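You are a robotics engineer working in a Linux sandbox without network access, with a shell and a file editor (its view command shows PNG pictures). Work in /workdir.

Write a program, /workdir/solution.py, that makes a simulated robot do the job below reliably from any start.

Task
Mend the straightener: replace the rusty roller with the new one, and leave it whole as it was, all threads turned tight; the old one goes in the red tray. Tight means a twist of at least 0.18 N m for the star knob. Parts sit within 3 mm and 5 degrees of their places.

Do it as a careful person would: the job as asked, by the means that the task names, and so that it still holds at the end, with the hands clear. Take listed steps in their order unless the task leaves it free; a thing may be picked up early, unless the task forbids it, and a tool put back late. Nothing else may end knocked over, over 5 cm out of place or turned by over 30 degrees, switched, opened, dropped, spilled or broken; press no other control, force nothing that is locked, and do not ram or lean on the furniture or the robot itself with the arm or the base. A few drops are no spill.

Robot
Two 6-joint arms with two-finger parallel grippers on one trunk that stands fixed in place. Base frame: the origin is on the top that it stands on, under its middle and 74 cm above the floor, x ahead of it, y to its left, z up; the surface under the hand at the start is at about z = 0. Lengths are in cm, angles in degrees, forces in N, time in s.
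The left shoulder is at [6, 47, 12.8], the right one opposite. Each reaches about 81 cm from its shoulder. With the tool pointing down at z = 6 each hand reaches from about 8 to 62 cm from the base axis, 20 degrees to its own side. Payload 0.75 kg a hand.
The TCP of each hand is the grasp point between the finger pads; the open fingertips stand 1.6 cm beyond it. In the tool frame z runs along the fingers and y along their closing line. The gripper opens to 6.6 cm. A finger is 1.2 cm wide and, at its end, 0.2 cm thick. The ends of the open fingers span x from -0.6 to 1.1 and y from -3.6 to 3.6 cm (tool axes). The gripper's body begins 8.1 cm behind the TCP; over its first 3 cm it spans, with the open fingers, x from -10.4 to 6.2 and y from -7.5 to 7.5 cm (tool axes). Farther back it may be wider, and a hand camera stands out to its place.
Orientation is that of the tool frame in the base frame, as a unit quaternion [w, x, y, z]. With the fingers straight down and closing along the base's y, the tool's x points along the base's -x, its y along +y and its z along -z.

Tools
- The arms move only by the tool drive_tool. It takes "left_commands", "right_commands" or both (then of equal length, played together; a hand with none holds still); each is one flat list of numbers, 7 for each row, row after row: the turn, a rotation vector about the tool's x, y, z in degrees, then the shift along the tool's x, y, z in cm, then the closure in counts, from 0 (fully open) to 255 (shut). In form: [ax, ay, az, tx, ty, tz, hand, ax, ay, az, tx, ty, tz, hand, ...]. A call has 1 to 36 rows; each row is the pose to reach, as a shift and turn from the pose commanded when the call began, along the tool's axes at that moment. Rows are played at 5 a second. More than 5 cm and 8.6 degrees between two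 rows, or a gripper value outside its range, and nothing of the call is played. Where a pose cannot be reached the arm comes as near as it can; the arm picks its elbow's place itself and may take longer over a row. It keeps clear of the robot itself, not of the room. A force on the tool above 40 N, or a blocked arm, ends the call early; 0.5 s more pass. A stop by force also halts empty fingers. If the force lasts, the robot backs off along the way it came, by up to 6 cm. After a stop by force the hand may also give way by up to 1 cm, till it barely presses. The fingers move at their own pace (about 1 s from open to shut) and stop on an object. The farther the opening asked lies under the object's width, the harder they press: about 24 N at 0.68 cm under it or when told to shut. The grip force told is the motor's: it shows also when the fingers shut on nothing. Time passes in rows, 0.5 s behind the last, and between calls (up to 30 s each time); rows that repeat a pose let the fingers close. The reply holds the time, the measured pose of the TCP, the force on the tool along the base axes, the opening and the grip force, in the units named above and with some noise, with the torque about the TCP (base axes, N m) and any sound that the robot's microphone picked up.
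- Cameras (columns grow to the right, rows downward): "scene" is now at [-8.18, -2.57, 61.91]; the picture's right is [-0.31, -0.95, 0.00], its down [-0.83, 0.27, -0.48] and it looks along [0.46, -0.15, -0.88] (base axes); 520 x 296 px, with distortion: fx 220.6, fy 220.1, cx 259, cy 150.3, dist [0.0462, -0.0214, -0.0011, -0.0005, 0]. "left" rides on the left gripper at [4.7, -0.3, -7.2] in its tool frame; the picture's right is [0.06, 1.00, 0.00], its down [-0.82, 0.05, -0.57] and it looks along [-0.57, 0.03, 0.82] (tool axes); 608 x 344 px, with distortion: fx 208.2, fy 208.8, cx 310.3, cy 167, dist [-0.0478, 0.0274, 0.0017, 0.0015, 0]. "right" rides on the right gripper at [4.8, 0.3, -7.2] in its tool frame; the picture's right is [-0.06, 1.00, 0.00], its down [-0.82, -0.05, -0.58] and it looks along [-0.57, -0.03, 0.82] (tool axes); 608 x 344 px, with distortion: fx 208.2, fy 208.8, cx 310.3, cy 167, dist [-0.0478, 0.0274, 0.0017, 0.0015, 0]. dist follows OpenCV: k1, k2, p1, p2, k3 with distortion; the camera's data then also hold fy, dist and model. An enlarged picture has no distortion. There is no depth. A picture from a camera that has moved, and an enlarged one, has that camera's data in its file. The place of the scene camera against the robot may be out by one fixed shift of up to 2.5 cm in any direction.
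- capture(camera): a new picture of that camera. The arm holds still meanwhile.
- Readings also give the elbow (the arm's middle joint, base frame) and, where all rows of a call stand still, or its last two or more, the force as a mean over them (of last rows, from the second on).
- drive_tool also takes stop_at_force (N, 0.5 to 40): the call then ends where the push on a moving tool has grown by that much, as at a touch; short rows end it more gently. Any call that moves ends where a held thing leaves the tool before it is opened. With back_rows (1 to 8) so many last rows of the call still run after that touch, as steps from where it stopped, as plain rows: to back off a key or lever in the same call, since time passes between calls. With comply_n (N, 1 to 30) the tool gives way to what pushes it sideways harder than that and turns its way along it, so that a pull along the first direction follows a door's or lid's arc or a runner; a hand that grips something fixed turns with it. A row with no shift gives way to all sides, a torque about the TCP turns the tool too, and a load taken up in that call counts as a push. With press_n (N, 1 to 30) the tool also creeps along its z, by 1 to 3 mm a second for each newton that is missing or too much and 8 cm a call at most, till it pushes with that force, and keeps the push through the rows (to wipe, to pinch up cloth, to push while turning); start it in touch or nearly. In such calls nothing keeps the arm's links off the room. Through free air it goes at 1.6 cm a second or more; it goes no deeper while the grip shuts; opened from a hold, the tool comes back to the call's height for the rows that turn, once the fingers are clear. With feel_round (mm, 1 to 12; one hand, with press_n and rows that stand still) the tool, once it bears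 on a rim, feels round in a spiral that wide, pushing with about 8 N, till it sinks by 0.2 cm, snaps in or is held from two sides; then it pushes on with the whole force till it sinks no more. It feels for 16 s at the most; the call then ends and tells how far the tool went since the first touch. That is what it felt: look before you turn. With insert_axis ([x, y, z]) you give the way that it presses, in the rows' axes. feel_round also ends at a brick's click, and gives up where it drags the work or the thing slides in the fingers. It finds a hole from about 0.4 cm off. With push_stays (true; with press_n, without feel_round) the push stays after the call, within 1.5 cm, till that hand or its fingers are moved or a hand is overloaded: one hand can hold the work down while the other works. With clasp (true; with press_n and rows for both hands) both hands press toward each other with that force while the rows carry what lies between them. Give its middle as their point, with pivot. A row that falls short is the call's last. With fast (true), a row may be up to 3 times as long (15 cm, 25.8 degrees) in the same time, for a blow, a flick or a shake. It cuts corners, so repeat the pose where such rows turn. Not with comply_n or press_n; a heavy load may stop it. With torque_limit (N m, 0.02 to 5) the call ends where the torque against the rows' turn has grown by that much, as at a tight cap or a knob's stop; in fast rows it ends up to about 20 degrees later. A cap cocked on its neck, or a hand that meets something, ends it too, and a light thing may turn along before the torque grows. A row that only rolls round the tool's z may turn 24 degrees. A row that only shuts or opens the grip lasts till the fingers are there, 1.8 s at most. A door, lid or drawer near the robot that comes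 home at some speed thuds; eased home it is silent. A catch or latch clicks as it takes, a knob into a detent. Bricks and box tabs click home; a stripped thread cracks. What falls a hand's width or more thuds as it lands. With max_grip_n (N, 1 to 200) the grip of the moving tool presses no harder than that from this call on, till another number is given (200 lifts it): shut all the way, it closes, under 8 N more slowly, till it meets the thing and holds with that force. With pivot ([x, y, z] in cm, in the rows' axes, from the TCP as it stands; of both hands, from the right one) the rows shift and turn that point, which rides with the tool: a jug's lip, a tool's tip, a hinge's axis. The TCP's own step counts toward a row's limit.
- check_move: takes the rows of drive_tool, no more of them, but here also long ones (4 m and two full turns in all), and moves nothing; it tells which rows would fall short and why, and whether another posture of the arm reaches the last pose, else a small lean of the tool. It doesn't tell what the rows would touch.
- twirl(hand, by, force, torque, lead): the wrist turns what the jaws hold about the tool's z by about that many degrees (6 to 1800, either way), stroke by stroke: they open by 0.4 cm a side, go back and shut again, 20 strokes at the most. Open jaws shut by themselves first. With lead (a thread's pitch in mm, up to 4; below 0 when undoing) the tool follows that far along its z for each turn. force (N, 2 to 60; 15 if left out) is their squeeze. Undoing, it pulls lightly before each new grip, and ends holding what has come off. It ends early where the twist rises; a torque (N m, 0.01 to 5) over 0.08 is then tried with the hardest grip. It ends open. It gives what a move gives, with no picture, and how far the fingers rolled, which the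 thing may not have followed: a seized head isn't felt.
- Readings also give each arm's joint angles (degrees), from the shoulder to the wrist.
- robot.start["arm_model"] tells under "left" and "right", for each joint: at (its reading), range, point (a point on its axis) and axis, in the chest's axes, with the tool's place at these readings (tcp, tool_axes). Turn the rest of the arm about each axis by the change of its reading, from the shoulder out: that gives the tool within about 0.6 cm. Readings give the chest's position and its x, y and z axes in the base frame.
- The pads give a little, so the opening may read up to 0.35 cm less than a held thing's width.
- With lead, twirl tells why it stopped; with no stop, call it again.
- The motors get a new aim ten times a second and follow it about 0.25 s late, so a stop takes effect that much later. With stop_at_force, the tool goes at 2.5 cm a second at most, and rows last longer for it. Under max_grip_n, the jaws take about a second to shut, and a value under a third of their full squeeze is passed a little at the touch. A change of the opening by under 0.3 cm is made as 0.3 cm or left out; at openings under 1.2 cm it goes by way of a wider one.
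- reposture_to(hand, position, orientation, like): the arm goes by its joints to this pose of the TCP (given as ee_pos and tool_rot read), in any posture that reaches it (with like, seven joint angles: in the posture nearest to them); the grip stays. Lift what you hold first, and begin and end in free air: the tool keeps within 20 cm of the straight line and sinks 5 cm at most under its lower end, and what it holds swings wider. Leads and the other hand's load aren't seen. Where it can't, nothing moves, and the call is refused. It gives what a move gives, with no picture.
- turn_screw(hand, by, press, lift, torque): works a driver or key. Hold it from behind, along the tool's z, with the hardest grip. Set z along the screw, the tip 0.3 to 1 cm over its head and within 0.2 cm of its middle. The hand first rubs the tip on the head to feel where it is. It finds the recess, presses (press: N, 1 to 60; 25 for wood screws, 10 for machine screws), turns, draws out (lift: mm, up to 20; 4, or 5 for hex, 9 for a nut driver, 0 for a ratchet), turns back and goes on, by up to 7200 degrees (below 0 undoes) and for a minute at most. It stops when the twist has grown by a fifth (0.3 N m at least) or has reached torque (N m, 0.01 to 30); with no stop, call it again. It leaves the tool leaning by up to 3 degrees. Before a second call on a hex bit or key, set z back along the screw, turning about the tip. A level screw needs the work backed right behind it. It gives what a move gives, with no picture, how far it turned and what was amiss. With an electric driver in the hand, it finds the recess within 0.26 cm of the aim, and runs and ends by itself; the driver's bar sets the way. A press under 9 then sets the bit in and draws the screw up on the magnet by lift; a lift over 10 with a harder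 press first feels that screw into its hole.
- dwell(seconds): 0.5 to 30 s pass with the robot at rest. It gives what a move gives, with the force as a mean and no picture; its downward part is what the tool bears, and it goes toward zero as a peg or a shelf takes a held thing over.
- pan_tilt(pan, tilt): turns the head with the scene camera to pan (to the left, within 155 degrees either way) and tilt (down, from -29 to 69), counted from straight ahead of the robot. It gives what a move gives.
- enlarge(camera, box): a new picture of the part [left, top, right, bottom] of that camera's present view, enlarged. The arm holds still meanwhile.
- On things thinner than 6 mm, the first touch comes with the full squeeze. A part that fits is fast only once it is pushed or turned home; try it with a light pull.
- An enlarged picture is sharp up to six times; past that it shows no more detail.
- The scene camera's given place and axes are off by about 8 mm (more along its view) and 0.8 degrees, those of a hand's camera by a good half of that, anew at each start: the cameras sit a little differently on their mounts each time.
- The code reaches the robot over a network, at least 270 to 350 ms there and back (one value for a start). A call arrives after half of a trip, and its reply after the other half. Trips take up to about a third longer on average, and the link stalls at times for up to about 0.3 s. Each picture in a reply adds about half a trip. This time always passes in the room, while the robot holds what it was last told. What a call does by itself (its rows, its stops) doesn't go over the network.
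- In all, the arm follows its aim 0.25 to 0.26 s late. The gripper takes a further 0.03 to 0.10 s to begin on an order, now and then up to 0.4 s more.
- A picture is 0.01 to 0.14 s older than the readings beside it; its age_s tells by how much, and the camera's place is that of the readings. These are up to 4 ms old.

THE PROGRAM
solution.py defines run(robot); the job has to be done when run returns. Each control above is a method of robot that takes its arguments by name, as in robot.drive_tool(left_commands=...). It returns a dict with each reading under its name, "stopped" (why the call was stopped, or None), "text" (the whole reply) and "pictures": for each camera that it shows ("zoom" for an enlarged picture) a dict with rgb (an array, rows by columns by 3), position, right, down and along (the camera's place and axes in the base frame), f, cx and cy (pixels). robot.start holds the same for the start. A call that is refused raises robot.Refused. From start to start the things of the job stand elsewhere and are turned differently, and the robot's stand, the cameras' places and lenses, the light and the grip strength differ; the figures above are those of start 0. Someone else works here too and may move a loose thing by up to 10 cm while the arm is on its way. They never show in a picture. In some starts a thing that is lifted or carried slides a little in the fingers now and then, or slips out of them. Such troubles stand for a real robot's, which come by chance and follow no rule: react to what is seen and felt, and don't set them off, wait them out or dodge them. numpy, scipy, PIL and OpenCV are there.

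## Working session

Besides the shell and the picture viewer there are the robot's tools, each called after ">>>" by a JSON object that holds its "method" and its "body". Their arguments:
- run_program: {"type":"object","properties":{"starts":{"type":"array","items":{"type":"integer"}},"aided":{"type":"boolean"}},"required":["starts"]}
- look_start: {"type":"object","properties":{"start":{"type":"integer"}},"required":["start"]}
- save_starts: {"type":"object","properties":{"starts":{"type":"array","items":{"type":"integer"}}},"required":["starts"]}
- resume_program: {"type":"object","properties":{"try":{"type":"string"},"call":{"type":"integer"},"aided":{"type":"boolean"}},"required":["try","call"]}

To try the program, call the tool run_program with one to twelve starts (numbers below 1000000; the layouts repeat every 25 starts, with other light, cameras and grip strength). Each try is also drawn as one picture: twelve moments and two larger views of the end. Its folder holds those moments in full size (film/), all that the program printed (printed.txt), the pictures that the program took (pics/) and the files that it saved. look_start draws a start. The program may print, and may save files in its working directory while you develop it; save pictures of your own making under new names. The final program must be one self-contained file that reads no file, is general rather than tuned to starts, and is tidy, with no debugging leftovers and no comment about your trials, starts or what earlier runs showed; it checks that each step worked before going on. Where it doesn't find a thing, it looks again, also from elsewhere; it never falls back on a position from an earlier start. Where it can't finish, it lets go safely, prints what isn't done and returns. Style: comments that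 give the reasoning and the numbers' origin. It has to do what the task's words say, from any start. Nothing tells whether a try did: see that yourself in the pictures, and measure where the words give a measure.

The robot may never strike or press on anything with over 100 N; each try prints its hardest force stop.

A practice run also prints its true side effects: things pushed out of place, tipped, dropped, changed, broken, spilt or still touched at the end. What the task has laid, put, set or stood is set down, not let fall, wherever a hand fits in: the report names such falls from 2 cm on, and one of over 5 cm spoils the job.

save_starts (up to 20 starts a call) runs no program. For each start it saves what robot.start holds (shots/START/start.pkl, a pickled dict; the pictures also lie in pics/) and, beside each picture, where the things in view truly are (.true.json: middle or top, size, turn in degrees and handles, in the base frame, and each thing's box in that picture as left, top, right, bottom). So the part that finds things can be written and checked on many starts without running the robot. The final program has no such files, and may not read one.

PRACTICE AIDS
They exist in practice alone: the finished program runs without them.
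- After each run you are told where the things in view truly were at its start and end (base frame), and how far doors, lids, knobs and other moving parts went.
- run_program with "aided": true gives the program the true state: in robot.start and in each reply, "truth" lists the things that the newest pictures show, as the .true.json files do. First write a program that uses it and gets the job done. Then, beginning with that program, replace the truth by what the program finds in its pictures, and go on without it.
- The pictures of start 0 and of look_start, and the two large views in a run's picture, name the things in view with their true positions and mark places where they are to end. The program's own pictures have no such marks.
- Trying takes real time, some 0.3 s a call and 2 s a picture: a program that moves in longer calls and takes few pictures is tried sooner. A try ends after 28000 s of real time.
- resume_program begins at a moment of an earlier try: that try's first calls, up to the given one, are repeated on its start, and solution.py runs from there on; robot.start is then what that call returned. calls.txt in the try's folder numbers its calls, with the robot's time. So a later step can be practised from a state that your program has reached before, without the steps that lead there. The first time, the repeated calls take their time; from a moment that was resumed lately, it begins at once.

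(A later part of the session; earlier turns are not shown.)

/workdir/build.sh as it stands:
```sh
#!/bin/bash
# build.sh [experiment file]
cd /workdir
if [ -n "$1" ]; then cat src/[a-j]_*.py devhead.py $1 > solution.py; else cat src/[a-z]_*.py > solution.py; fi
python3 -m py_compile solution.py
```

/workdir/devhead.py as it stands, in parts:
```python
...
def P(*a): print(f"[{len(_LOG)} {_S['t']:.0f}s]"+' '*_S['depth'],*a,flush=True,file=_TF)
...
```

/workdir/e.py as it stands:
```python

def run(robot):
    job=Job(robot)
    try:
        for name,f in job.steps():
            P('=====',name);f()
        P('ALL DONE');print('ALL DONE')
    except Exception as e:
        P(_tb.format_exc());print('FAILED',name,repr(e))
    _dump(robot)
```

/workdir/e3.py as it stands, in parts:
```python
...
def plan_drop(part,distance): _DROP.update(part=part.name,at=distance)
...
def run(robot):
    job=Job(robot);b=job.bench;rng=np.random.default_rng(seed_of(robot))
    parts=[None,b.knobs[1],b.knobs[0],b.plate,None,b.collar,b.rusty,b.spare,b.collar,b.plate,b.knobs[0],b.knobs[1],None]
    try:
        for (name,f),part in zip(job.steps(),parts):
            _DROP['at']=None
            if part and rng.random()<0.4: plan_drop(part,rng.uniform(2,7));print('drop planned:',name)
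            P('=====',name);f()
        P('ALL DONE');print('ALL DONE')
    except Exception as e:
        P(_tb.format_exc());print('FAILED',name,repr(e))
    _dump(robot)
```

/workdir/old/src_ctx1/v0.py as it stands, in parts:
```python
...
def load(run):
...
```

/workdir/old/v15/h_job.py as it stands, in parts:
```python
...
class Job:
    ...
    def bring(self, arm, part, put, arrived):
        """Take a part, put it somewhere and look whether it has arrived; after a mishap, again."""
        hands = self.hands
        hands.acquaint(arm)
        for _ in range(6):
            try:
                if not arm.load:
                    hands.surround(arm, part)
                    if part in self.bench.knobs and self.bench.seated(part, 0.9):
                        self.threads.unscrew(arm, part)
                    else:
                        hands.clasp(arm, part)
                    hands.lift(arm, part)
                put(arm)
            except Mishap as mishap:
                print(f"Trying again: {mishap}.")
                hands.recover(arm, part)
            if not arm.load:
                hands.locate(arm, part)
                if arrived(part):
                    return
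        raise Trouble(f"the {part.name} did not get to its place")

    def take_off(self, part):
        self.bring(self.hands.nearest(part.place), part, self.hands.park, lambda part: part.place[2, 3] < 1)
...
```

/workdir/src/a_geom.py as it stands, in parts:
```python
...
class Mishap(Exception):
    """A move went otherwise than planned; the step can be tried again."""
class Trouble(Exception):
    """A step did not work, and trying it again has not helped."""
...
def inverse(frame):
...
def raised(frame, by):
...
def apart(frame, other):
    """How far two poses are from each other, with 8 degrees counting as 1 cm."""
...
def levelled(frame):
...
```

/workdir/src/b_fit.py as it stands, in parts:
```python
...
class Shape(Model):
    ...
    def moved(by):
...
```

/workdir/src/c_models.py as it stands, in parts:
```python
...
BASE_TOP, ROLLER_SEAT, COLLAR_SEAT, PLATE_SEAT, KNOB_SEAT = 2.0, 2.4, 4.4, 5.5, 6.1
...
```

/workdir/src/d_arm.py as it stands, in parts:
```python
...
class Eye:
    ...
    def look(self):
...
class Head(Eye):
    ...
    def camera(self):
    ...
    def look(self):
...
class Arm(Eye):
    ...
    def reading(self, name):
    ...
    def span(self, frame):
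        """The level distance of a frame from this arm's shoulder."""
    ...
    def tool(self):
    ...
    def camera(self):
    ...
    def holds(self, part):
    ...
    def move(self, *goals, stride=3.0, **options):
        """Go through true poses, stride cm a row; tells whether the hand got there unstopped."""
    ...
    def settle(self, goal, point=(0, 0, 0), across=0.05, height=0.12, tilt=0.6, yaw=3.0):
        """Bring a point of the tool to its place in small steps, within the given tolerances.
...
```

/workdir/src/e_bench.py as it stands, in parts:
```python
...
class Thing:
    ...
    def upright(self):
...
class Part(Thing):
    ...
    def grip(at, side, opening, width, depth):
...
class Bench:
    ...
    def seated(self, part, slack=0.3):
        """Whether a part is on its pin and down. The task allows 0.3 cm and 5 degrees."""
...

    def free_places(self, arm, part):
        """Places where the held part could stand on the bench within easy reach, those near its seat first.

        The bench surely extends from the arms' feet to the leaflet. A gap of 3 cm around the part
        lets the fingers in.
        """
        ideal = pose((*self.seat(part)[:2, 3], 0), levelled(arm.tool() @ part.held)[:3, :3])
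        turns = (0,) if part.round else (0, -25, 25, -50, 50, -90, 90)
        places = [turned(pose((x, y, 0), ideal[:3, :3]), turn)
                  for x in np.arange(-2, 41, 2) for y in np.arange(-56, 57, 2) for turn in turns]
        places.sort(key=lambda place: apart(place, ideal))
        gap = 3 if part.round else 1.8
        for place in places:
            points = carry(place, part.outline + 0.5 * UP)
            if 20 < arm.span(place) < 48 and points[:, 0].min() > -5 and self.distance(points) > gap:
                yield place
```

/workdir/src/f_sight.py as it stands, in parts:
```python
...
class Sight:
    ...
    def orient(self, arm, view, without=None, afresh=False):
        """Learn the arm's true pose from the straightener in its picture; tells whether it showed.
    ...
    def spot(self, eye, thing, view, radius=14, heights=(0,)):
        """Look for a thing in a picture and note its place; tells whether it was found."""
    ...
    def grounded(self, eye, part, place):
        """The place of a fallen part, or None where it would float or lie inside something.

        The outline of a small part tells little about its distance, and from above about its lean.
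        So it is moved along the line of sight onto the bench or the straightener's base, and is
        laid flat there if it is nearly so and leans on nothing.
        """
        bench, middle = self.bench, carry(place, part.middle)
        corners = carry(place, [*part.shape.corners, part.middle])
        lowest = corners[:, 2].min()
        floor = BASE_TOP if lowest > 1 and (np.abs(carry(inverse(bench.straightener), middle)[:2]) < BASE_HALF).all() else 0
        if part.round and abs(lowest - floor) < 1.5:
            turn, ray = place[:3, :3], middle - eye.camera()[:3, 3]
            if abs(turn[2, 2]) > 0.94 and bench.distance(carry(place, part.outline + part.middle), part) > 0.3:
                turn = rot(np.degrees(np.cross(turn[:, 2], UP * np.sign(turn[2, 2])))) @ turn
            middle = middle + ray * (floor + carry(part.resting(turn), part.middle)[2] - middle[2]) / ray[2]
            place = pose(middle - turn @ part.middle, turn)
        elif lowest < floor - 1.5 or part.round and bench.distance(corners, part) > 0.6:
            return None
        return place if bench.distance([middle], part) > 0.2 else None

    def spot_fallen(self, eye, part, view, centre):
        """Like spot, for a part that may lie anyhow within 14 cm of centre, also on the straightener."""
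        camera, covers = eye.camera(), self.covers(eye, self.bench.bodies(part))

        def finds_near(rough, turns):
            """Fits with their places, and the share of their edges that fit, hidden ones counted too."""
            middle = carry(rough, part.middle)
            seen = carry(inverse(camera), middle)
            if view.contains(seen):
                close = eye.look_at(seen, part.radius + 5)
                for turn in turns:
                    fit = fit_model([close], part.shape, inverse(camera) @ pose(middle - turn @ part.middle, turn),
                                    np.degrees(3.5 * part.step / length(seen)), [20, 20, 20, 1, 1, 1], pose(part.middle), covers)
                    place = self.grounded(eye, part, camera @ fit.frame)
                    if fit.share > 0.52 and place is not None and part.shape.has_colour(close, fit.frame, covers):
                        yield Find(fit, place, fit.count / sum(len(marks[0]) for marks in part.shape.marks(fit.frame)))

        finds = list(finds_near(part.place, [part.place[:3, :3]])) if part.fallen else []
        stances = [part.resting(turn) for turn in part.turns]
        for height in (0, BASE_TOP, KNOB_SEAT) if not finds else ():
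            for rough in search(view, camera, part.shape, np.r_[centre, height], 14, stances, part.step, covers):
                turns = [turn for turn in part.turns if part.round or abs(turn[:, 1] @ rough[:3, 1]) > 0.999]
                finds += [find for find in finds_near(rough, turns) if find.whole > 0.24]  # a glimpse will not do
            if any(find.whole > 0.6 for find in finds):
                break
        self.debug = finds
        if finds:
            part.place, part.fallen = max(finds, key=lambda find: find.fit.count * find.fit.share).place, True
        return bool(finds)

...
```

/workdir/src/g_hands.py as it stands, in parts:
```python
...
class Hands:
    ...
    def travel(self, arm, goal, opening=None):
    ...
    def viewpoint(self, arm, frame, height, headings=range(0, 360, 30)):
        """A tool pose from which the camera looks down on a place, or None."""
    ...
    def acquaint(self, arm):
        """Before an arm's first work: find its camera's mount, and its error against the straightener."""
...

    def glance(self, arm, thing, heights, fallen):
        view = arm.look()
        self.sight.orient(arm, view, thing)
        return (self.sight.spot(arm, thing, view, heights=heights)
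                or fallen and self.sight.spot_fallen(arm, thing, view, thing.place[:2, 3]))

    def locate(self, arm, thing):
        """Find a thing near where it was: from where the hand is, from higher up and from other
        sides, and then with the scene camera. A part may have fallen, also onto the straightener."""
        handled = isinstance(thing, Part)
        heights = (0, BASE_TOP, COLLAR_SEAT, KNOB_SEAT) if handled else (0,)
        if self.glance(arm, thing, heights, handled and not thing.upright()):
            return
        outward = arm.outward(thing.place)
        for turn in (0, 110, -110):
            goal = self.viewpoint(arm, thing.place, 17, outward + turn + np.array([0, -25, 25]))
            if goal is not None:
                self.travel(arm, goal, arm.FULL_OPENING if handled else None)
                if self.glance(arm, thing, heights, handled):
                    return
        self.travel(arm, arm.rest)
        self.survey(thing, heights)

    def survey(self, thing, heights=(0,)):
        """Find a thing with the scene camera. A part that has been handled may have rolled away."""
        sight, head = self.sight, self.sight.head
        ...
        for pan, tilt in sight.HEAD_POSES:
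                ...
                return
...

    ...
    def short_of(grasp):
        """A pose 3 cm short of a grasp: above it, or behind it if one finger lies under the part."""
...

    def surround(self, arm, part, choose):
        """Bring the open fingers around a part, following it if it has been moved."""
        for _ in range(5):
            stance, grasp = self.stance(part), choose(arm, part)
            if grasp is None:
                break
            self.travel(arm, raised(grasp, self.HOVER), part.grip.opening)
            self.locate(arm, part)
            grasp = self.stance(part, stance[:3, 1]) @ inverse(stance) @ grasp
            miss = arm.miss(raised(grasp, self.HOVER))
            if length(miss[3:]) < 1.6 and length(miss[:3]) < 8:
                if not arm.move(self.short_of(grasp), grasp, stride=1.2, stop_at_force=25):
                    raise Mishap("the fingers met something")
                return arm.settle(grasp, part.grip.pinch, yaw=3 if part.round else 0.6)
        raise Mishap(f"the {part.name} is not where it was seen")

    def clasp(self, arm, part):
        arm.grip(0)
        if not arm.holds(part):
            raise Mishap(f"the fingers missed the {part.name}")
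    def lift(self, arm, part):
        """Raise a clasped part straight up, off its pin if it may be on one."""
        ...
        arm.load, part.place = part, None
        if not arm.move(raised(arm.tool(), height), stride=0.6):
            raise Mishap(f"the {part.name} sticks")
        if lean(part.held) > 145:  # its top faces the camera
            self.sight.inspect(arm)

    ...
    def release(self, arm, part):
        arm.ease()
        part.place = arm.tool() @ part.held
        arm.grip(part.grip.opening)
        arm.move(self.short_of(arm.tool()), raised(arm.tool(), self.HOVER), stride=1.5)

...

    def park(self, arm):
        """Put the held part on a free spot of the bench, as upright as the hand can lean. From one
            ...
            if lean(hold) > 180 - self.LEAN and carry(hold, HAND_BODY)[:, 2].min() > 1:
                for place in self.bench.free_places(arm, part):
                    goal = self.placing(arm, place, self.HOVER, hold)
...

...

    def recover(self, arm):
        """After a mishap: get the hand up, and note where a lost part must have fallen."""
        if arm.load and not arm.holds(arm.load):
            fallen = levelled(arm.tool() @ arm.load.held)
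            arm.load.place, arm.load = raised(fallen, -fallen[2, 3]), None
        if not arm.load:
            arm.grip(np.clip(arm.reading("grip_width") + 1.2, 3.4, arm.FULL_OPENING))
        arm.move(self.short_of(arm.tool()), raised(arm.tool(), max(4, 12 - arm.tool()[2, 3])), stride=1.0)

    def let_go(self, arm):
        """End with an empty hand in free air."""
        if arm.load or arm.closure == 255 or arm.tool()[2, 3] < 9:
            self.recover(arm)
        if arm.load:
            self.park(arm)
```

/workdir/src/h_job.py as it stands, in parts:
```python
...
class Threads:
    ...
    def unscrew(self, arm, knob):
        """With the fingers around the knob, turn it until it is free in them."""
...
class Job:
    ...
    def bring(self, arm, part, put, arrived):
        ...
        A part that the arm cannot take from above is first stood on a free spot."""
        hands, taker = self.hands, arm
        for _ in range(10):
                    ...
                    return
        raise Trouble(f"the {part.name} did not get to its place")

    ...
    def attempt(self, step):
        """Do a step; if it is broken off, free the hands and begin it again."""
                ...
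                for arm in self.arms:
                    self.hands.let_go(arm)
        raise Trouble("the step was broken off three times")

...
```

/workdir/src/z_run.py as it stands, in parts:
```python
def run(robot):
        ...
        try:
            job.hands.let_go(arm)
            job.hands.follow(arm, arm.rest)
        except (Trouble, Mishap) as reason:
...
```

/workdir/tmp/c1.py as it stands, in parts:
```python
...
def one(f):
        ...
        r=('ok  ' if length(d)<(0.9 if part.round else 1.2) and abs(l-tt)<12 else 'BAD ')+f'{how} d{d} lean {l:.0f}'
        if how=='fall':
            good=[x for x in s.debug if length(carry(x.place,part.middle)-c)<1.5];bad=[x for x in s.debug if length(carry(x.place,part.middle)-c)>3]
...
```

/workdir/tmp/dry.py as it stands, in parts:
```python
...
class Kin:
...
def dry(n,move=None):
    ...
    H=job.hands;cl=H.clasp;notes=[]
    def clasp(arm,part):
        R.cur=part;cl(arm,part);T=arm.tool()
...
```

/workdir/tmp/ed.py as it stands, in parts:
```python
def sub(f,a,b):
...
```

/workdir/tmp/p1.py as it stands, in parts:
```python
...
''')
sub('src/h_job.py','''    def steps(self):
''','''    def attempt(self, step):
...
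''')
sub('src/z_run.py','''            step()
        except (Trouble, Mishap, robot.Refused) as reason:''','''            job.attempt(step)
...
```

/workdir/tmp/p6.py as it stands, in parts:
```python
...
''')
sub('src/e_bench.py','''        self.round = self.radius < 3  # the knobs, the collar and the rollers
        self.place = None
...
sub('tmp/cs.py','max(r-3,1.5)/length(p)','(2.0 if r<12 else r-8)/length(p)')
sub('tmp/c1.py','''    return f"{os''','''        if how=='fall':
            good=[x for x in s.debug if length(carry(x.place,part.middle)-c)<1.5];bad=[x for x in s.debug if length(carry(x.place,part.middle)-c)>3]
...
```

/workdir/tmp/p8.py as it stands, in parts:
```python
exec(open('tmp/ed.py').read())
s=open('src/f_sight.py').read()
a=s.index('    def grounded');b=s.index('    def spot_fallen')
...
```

```bash
cd /workdir; export OMP_NUM_THREADS=1 OPENBLAS_NUM_THREADS=1; cat > tmp/p9.py <<'EOF'
exec(open('tmp/ed.py').read())
sub('src/f_sight.py','abs(turn[2, 2]) > 0.94','abs(turn[2, 2]) > 0.93')
sub('src/f_sight.py','''        self.debug = finds
''','')
sub('tmp/c1.py',"if how=='fall':","if 0:")
sub('src/e_bench.py','''    def free_places(self, arm, part):
        """Places where the held part could stand on the bench within easy reach, those near its seat first.
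''','''    def free_places(self, arm, part, heir):
        """Places where the held part could stand on the bench; first those that are near its seat and
        within easy reach, 48 cm, of this arm and of heir, the one that is to take it up again.
''')
sub('src/e_bench.py','''        places.sort(key=lambda place: apart(place, ideal))
''','''        places.sort(key=lambda place: apart(place, ideal) + sum(max(0, one.span(place) - 48) ** 2 for one in (arm, heir)))
''')
sub('src/e_bench.py','20 < arm.span(place) < 48 and','20 < arm.span(place) < 54 and')
sub('src/g_hands.py','''    def park(self, arm):''','''    def park(self, arm, heir=None):''')
sub('src/g_hands.py','self.bench.free_places(arm, part):','self.bench.free_places(arm, part, heir or arm):')
s=open('src/g_hands.py').read()
a=s.index('    def glance');b=s.index('    def survey')
s=s[:a]+'''    def glance(self, arm, thing, heights, fallen):
        view = arm.look()
        self.sight.orient(arm, view, thing)
        return (self.sight.spot(arm, thing, view, heights=heights)
                or fallen and self.sight.spot_fallen(arm, thing, view, thing.place[:2, 3]))

    def locate(self, arm, thing):
        """Find a thing near where it was: from where the hand is, from higher up and from other
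        sides, and then with the scene camera. A part may have fallen, also onto the straightener."""
        handled = isinstance(thing, Part)
        heights = (0, BASE_TOP, COLLAR_SEAT, KNOB_SEAT) if handled else (0,)
        if self.glance(arm, thing, heights, thing.fallen):
            return
        outward = arm.outward(thing.place)
        for turn in (0, 110, -110):
            goal = self.viewpoint(arm, thing.place, 17, outward + turn + np.array([0, -25, 25]))
            if goal is not None:
                self.travel(arm, goal, arm.FULL_OPENING if handled else None)
                if self.glance(arm, thing, heights, handled):
                    return
        self.travel(arm, arm.rest)
        self.survey(thing, heights)

'''+s[b:]
a=s.index('    def surround');b=s.index('    def clasp')
s=s[:a]+'''    def surround(self, arm, part, choose):
        """Bring the open fingers around a part, following it if it has been moved."""
        for _ in range(5):
            stance, planned = self.stance(part), choose(arm, part)
            if planned is None:
                break
            self.travel(arm, raised(planned, self.HOVER), part.grip.opening)
            self.locate(arm, part)
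            grasp = self.stance(part, stance[:3, 1]) @ inverse(stance) @ planned
            if apart(grasp, planned) < 1.8:
                if apart(arm.tool(), raised(grasp, self.HOVER)) > 2.8:  # the part had to be seen from elsewhere
                    self.travel(arm, raised(grasp, self.HOVER), part.grip.opening)
                    self.sight.orient(arm, arm.look(), part)
                if not arm.move(self.short_of(grasp), grasp, stride=1.2, stop_at_force=25):
                    raise Mishap("the fingers met something")
                return arm.settle(grasp, part.grip.pinch, yaw=3 if part.round else 0.6)
        raise Mishap(f"the {part.name} is not where it was seen")

'''+s[b:]
open('src/g_hands.py','w').write(s)
sub('src/g_hands.py','''stride=0.6):
            raise Mishap(f"the {part.name} sticks")''','''stride=0.6):
            self.release(arm, part)
            raise Mishap(f"the {part.name} sticks")''')
sub('src/g_hands.py','''        part.place = arm.tool() @ part.held
        arm.grip(part.grip.opening)''','''        part.place = arm.tool() @ part.held
        part.fallen = not part.upright()
        arm.grip(part.grip.opening)''')
s=open('src/g_hands.py').read()
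a=s.index('    def recover')
s=s[:a]+'''    def recover(self, arm):
        """After a mishap: get the hand up and empty, and note where a lost part must have fallen."""
        if arm.load and not arm.holds(arm.load):
            fallen = levelled(arm.tool() @ arm.load.held)
            arm.load.place, arm.load = raised(fallen, -fallen[2, 3]), None
        if not arm.load:
            arm.grip(np.clip(arm.reading("grip_width") + 1.2, 3.4, arm.FULL_OPENING))
        if arm.tool()[2, 3] < 16:
            arm.move(self.short_of(arm.tool()), raised(arm.tool(), max(4, 12 - arm.tool()[2, 3])), stride=1.0)
        if arm.load:
            self.park(arm)


'''
open('src/g_hands.py','w').write(s)
s=open('src/h_job.py').read()
a=s.index('        hands, taker = self.hands, arm');b=s.index('        raise Trouble(f"the {part.name} did not get')
s=s[:a]+'''        hands = self.hands
        for _ in range(10):
            taker, choose = hands.taker(arm, part)
            try:
                hands.acquaint(taker)
                hands.surround(taker, part, choose)
                if part in self.bench.knobs and self.bench.seated(part, 0.9):
                    self.threads.unscrew(taker, part)
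                else:
                    hands.clasp(taker, part)
                hands.lift(taker, part)
                if choose == hands.direct_grasp:
                    put(arm)
                else:
                    hands.park(taker, arm)
            except Mishap as mishap:
                print(f"Trying again: {mishap}.")
                hands.recover(taker)
            hands.locate(taker, part)
            if arrived(part):
                return
'''+s[b:]
s=s.replace('self.hands.let_go(arm)','self.hands.recover(arm)')
open('src/h_job.py','w').write(s)
sub('src/z_run.py','''            job.hands.let_go(arm)
''','''            if arm.load or arm.closure == 255 or arm.tool()[2, 3] < 9:
                job.hands.recover(arm)
''')
EOF
python3 tmp/p9.py; ./build.sh; cat tmp/dry.py | head -70
```

```text
exec(open('/workdir/dev.py').read())
import time,copy
class Kin:
    def __init__(s,n):
        s.start=shot(n);s.r={k:v for k,v in s.start.items() if k!='pictures'};s.ch={h:Chain(s.start,h) for h in('left','right')}
        s.T={h:rd_tool(s.start,h) for h in s.ch};s.q={h:s.ch[h].home.copy() for h in s.ch};s.t=0;s.job=None;s.minroom=(9,None);s.block=False
    def drive_tool(s,**k):
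        h='left' if 'left_commands' in k else 'right';rows=np.array(k[h+'_commands']).reshape(-1,7);assert len(rows)<=36
        prev=np.eye(4);T0=s.T[h];arm=[a for a in s.job.arms if a.name==h][0]
        for r in rows:
            P=pose(r[3:6],rot(r[:3]));d=inverse(prev)@P;rv=rot_vector(d[:3,:3])
            assert length(d[:3,3])<=5 and (length(rv)<=8.6 or (length(rv[:2])<.01 and length(rv)<=24)),(d,rv);prev=P
            s.T[h]=T0@P;s.q[h]=s.ch[h].solve(s.T[h],s.q[h]);e=length(s.ch[h].forward(s.q[h])[0][:3,3]-s.T[h][:3,3])
            if e>.1 or (s.q[h]<s.ch[h].limits[:,0]).any() or (s.q[h]>s.ch[h].limits[:,1]).any(): print('   OUT OF REACH',h,s.T[h][:3,3],s.q[h])
            b=s.job.bench
            if b.straightener is not None:
                rm=b.distance(carry(s.T[h],HAND_BODY))
                if rm<s.minroom[0]: s.minroom=(round(rm,2),s.step,s.T[h][:3,3].round(1))
        s.t+=len(rows)*.2+.9;q=Rotation.from_matrix(s.T[h][:3,:3]).as_quat()
        s.r=dict(s.r,stopped=None);s.r[h+'_ee_pos']=s.T[h][:3,3];s.r[h+'_tool_rot']=[q[3],*q[:3]];s.r[h+'_joint angles']=np.insert(s.q[h],2,0)
        w=6.6*(1-rows[-1,6]/255);s.r[h+'_grip_width']=w if w>.1 else s.cur.grip.width
        return s.r
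Arm.PLAY=np.zeros(6)+1e-6
def dry(n,move=None):
    R=Kin(n);job=Job(R);R.job=job;b=job.bench;t=truth(n)
    if 'leaflet' not in t: t['leaflet']=dict(centre={14:(44,-7.5),15:(41,1.2),16:(37.3,-2.5)}[n],yaw={14:-5,15:-11,16:-2}[n])
    def look_around():
        b.straightener=pose((14,t['bridge plate']['centre'][1],0))
        for p in(b.plate,*b.knobs):p.place=b.seat(p)
        b.leaflet.place=pose((*t['leaflet']['centre'][:2],0),rot_z(wrap(t['leaflet']['yaw'],90)));b.tray.place=pose((*t['red tray']['top'][:2],0));b.spare.place=pose((*t['new roller']['centre'][:2],0))
    job.look_around=look_around;job.hands.survey=lambda *a:None
    for a in job.arms: a.look=lambda:None;a.calibrate=lambda:True
    job.sight.orient=lambda *a,**k:True;job.sight.inspect=lambda *a,**k:True
    def spot(eye,thing,*a,**k):
        if isinstance(thing,Part) and thing.place[2,3]<0: thing.place=pose((*thing.place[:2,3],0),thing.place[:3,:3])
        if isinstance(thing,Part) and thing.seat is not None and b.seated(thing,1.): thing.place=b.seat(thing)
        return True
    job.sight.spot=spot
    def fr(*a):
        b.open_axle=AXLES[0]
        for part,height in((b.rusty,ROLLER_SEAT),(b.spare,ROLLER_SEAT),(b.collar,COLLAR_SEAT)): part.belongs(AXLES[0],height,AXLE_TOP)
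        b.rusty.place,b.collar.place=b.seat(b.rusty),b.seat(b.collar);return True
    job.sight.find_rusty=fr
    H=job.hands;cl=H.clasp;notes=[]
    def clasp(arm,part):
        R.cur=part;cl(arm,part);T=arm.tool()
        if part not in b.knobs or not b.seated(part,1): notes.append(f'{part.name[:5]}@{part.place[:2,3].round()} h{wrap(heading_of(T)):.0f} s{180-lean(T):.0f}')
    H.clasp=clasp;H.lower=lambda arm,goal,beyond: arm.move(goal,stride=.6)
    st={'n':0}
    def co(arm): return arm.load is None
    job.threads.comes_off=co
    def rd(arm,knob,lo,hi): notes.append(f'sweep{hi-lo:.0f}');arm.grip(4.5);job.threads.tight.add(knob);knob.place=b.seat(knob);arm.move(raised(arm.tool(),5))
    job.threads.run_down=rd
    t0=time.time()
    for name,f in job.steps():
        R.step=name;f()
    print(n,f'{R.t:.0f}s cpu{time.time()-t0:.0f}',R.minroom,'|',' '.join(notes))
if __name__=='__main__':
    for n in map(int,sys.argv[1:]): dry(n)
```

```bash
cd /workdir; python3 - <<'EOF'
s=open('e3.py').read()
s=s.replace("rng.random()<0.4: plan_drop(part,rng.uniform(2,7))","rng.random()<0.5: plan_drop(part,rng.uniform(2,9))").replace("P('=====',name);f()","P('=====',name);job.attempt(f)")
open('e3.py','w').write(s)
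s=open('e.py').read().replace("P('=====',name);f()","P('=====',name);job.attempt(f)");open('e.py','w').write(s)
EOF
./build.sh e3.py
```

```text
(no output)
```

>>> {"method": "run_program", "body": {"starts": [74,75,76,77,78,79], "aided": true}}

```text
start 74: the program ran to its end; ended at 422 s after 214 calls; force stops 0; side effects: none; picture: runs/018_start74/film.png
truly, at the start (base frame, cm): roller middle [12.1, 2.2, 3.4], turned -90.0 degrees; new roller middle [26.2, -11.0, 1.0], turned 97.0 degrees; roller middle [12.1, -12.2, 3.4], turned -90.0 degrees; bridge plate middle [14.1, -5.0, 6.8], turned -90.0 degrees; star knob middle [15.9, 7.5, 7.1], turned -90.0 degrees; star knob middle [15.9, -17.5, 7.1], turned -90.0 degrees; rusty roller middle [12.1, -5.0, 3.4], turned -90.0 degrees; red tray top [15.0, 26.0, 0.4], turned -90.0 degrees; leaflet middle [43.9, -10.4, 13.3], turned -81.0 degrees; red tray middle [15.0, 26.0, 1.8], turned -90.0 degrees
truly, at the end (base frame, cm): roller middle [12.1, 2.2, 3.4], turned -90.0 degrees; brass collar middle [12.1, 2.2, 4.9], turned -90.0 degrees; roller middle [15.9, -1.4, 3.4], turned -90.0 degrees; brass collar middle [15.9, -1.4, 4.9], turned -90.0 degrees; new roller middle [26.2, -11.0, 1.0], turned 97.0 degrees; brass collar middle [7.7, -0.4, 1.0], turned 159.0 degrees; roller middle [15.9, -8.6, 3.4], turned -90.0 degrees; brass collar middle [15.9, -8.6, 4.9], turned -90.0 degrees; roller middle [12.1, -12.2, 3.4], turned -90.0 degrees; brass collar middle [12.1, -12.2, 4.9], turned -90.0 degrees; bridge plate middle [28.3, -27.7, 1.3], turned -91.0 degrees; star knob middle [24.1, 8.2, 1.1], turned -32.0 degrees; star knob middle [20.9, -19.1, 1.1], turned 154.0 degrees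; rusty roller middle [12.1, -5.0, 3.4], turned -91.0 degrees; red tray top [15.0, 26.0, 0.4], turned -90.0 degrees; red tray middle [15.0, 26.0, 1.8], turned -90.0 degrees
drop planned: take off the second knob
drop planned: take off the first knob
Trying again: the first star knob slipped out of the fingers.
drop planned: take off the bridge plate
Trying again: the bridge plate slipped out of the fingers.
drop planned: take off its collar
Trying again: the collar slipped out of the fingers.
FAILED take off its collar Trouble('no hand gets at the collar')

start 75: the program ran to its end; ended at 1400 s after 640 calls; force stops 0; side effects: none; picture: runs/018_start75/film.png
truly, at the start (base frame, cm): roller middle [12.1, -2.8, 3.4], turned -90.0 degrees; new roller middle [3.5, -20.9, 1.0], turned -82.0 degrees; roller middle [12.1, -17.2, 3.4], turned -90.0 degrees; bridge plate middle [14.1, -10.0, 6.8], turned -90.0 degrees; star knob middle [15.9, 2.5, 7.1], turned -90.0 degrees; star knob middle [15.9, -22.5, 7.1], turned -90.0 degrees; rusty roller middle [12.1, -10.0, 3.4], turned -90.0 degrees; red tray top [15.0, 21.0, 0.4], turned -90.0 degrees; red tray middle [15.0, 21.0, 1.8], turned -90.0 degrees
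truly, at the end (base frame, cm): roller middle [12.1, -2.8, 3.4], turned -90.0 degrees; roller middle [15.9, -6.4, 3.4], turned -90.0 degrees; new roller middle [12.1, -10.0, 3.4], turned -142.0 degrees; roller middle [12.1, -17.2, 3.4], turned -90.0 degrees; bridge plate middle [14.1, -10.0, 6.8], turned -90.0 degrees; star knob middle [15.9, 2.5, 7.1], turned 129.0 degrees; star knob middle [15.9, -22.5, 7.1], turned -54.0 degrees; rusty roller middle [15.8, 20.6, 1.4], turned 0.0 degrees; red tray top [15.0, 21.0, 0.4], turned -90.0 degrees; red tray middle [15.0, 21.0, 1.8], turned -90.0 degrees
drop planned: take off the second knob
Trying again: the second star knob slipped out of the fingers.
drop planned: take off the bridge plate
Trying again: the bridge plate slipped out of the fingers.
drop planned: take off its collar
Trying again: the collar slipped out of the fingers.
drop planned: put back the collar
Trying again: the collar slipped out of the fingers.
ALL DONE

start 76: the program ran to its end; ended at 1489 s after 773 calls; force stops 0; side effects: none; picture: runs/018_start76/film.png
truly, at the start (base frame, cm): roller middle [12.1, -2.8, 3.4], turned -90.0 degrees; new roller middle [3.5, -21.9, 1.0], turned -116.0 degrees; roller middle [12.1, -17.2, 3.4], turned -90.0 degrees; bridge plate middle [14.1, -10.0, 6.8], turned -90.0 degrees; star knob middle [15.9, 2.5, 7.1], turned -90.0 degrees; star knob middle [15.9, -22.5, 7.1], turned -90.0 degrees; rusty roller middle [12.1, -10.0, 3.4], turned -90.0 degrees; red tray top [15.0, 21.0, 0.4], turned -90.0 degrees; leaflet middle [38.1, -4.4, 13.3], turned -101.0 degrees; red tray middle [15.0, 21.0, 1.8], turned -90.0 degrees
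truly, at the end (base frame, cm): roller middle [12.1, -2.8, 3.4], turned -90.0 degrees; roller middle [15.9, -6.4, 3.4], turned -88.0 degrees; new roller middle [12.1, -10.0, 3.4], turned -43.0 degrees; roller middle [12.1, -17.2, 3.4], turned -90.0 degrees; brass collar middle [12.1, -17.2, 4.9], turned -90.0 degrees; bridge plate middle [14.1, -10.0, 6.8], turned -90.0 degrees; star knob middle [2.5, -14.3, 1.1], turned -33.0 degrees; star knob middle [15.9, -22.5, 7.1], turned -66.0 degrees; rusty roller middle [14.7, 21.2, 1.4], turned -29.0 degrees; red tray top [15.0, 21.0, 0.4], turned -90.0 degrees; leaflet middle [38.1, -4.4, 13.3], turned -101.0 degrees; red tray middle [15.0, 21.0, 1.8], turned -90.0 degrees
drop planned: take off the first knob
Trying again: the first star knob slipped out of the fingers.
drop planned: take off the bridge plate
Trying again: the bridge plate slipped out of the fingers.
drop planned: put back the collar
Trying again: the collar slipped out of the fingers.
drop planned: screw on the first knob
Trying again: the first star knob slipped out of the fingers.
drop planned: screw on the second knob
Trying again: the second star knob slipped out of the fingers.
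FAILED screw on the second knob Trouble('the second star knob did not get to its place')

start 77: the program ran to its end; ended at 1856 s after 938 calls; force stops 1, the hardest at 40 N; side effects: none; picture: runs/018_start77/film.png
truly, at the start (base frame, cm): roller middle [12.1, -2.8, 3.4], turned -90.0 degrees; new roller middle [-2.6, -31.9, 1.0], turned -35.0 degrees; roller middle [12.1, -17.2, 3.4], turned -90.0 degrees; bridge plate middle [14.1, -10.0, 6.8], turned -90.0 degrees; star knob middle [15.9, 2.5, 7.1], turned -90.0 degrees; star knob middle [15.9, -22.5, 7.1], turned -90.0 degrees; rusty roller middle [12.1, -10.0, 3.4], turned -90.0 degrees; red tray top [15.0, 21.0, 0.4], turned -90.0 degrees; red tray middle [15.0, 21.0, 1.8], turned -90.0 degrees; leaflet middle [38.8, -9.7, 13.3], turned -79.0 degrees
truly, at the end (base frame, cm): roller middle [12.1, -2.8, 3.4], turned -90.0 degrees; new roller middle [12.1, -10.0, 3.4], turned -64.0 degrees; roller middle [12.1, -17.2, 3.4], turned -90.0 degrees; bridge plate middle [14.1, -10.0, 6.8], turned -90.0 degrees; star knob middle [15.9, 2.5, 7.1], turned 57.0 degrees; star knob middle [15.9, -22.5, 7.1], turned 93.0 degrees; rusty roller middle [15.3, 21.3, 1.4], turned 0.0 degrees; red tray top [15.0, 21.0, 0.4], turned -90.0 degrees; red tray middle [15.0, 21.0, 1.8], turned -90.0 degrees; leaflet middle [38.8, -9.7, 13.3], turned -79.0 degrees
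drop planned: take off the second knob
Trying again: the second star knob slipped out of the fingers.
drop planned: take off the first knob
Trying again: the first star knob slipped out of the fingers.
Trying again: the hand met something.
drop planned: take off the bridge plate
Trying again: the bridge plate slipped out of the fingers.
drop planned: put the rusty roller in the red tray
Trying again: the rusty roller slipped out of the fingers.
drop planned: put on the new roller
Trying again: the new roller slipped out of the fingers.
drop planned: put back the collar
Trying again: the collar slipped out of the fingers.
Trying again: the collar is not where it was seen.
Trying again: the fingers missed the collar.
drop planned: put back the bridge plate
Trying again: the bridge plate slipped out of the fingers.
drop planned: screw on the first knob
Trying again: the first star knob slipped out of the fingers.
drop planned: screw on the second knob
Trying again: the second star knob slipped out of the fingers.
ALL DONE

start 78: the program ran to its end; ended at 1322 s after 663 calls; force stops 1, the hardest at 40 N; side effects: none; picture: runs/018_start78/film.png
truly, at the start (base frame, cm): roller middle [12.1, -2.8, 3.4], turned -90.0 degrees; new roller middle [5.7, -31.6, 1.0], turned -127.0 degrees; roller middle [12.1, -17.2, 3.4], turned -90.0 degrees; bridge plate middle [14.1, -10.0, 6.8], turned -90.0 degrees; star knob middle [15.9, 2.5, 7.1], turned -90.0 degrees; star knob middle [15.9, -22.5, 7.1], turned -90.0 degrees; rusty roller middle [12.1, -10.0, 3.4], turned -90.0 degrees; red tray top [15.0, 21.0, 0.4], turned -90.0 degrees; red tray middle [15.0, 21.0, 1.8], turned -90.0 degrees
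truly, at the end (base frame, cm): roller middle [12.1, -2.8, 3.4], turned -90.0 degrees; new roller middle [12.1, -10.0, 3.4], turned -134.0 degrees; roller middle [12.1, -17.2, 3.4], turned -90.0 degrees; bridge plate middle [14.1, -10.0, 6.8], turned -90.0 degrees; star knob middle [15.9, 2.5, 7.1], turned 151.0 degrees; star knob middle [15.9, -22.5, 7.1], turned -32.0 degrees; rusty roller middle [15.2, 21.4, 1.4], turned 0.0 degrees; red tray top [15.1, 20.7, 0.4], turned -90.0 degrees; red tray middle [15.1, 20.7, 1.8], turned -90.0 degrees
drop planned: take off the first knob
Trying again: the first star knob slipped out of the fingers.
Trying again: the first star knob slipped out of the fingers.
drop planned: take off its collar
Trying again: the collar slipped out of the fingers.
drop planned: put on the new roller
Trying again: the new roller slipped out of the fingers.
drop planned: put back the bridge plate
Trying again: the bridge plate slipped out of the fingers.
drop planned: screw on the first knob
Trying again: the first star knob is not where it was seen.
Trying again: the first star knob slipped out of the fingers.
drop planned: screw on the second knob
Trying again: the second star knob slipped out of the fingers.
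ALL DONE

start 79: the program ran to its end; ended at 615 s after 294 calls; force stops 0; side effects: str worn is still touched; picture: runs/018_start79/film.png
truly, at the start (base frame, cm): roller middle [12.1, -2.8, 3.4], turned -90.0 degrees; new roller middle [2.5, -22.4, 1.0], turned 139.0 degrees; roller middle [12.1, -17.2, 3.4], turned -90.0 degrees; bridge plate middle [14.1, -10.0, 6.8], turned -90.0 degrees; star knob middle [15.9, 2.5, 7.1], turned -90.0 degrees; star knob middle [15.9, -22.5, 7.1], turned -90.0 degrees; rusty roller middle [12.1, -10.0, 3.4], turned -90.0 degrees; red tray top [15.0, 21.0, 0.4], turned -90.0 degrees; red tray middle [15.0, 21.0, 1.8], turned -90.0 degrees
truly, at the end (base frame, cm): roller middle [12.1, -2.8, 3.4], turned -98.0 degrees; roller middle [15.9, -6.4, 3.4], turned -89.0 degrees; brass collar middle [15.9, -6.4, 4.9], turned -89.0 degrees; new roller middle [2.5, -22.4, 1.0], turned 139.0 degrees; brass collar middle [5.5, -16.7, 0.5], turned -178.0 degrees; roller middle [15.9, -13.6, 3.4], turned -90.0 degrees; brass collar middle [15.9, -13.6, 4.9], turned -90.0 degrees; roller middle [12.1, -17.2, 3.4], turned -90.0 degrees; brass collar middle [12.1, -17.2, 4.9], turned -90.0 degrees; bridge plate middle [27.5, -36.4, 1.3], turned -89.0 degrees; star knob middle [24.3, 4.0, 1.1], turned -19.0 degrees; star knob middle [23.7, -22.0, 1.1], turned 157.0 degrees; rusty roller middle [-2.8, -12.7, 1.6], turned -170.0 degrees; red tray middle [15.0, 21.0, 1.8], turned -90.0 degrees
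drop planned: take off the second knob
drop planned: take off the bridge plate
Trying again: the bridge plate slipped out of the fingers.
Trying again: the bridge plate slipped out of the fingers.
drop planned: put the rusty roller in the red tray
Trying again: the rusty roller slipped out of the fingers.
FAILED put the rusty roller in the red tray Trouble('there is no way through for the left hand')
```

```bash
cd /workdir && wc -l src/*.py && cat build.sh && ls runs | tail -20
```

```text
  122 src/a_geom.py
  296 src/b_fit.py
  236 src/c_models.py
  317 src/d_arm.py
  224 src/e_bench.py
  193 src/f_sight.py
  295 src/g_hands.py
  221 src/h_job.py
   18 src/z_run.py
 1922 total
#!/bin/bash
# build.sh [experiment file]
cd /workdir
if [ -n "$1" ]; then cat src/[a-j]_*.py devhead.py $1 > solution.py; else cat src/[a-z]_*.py > solution.py; fi
python3 -m py_compile solution.py
015_start62
015_start63
015_start64
015_start65
015_start66
015_start67
015_start68
015_start69
016_start70
016_start71
016_start72
016_start73
017_start102
017_start103
018_start74
018_start75
018_start76
018_start77
018_start78
018_start79
```

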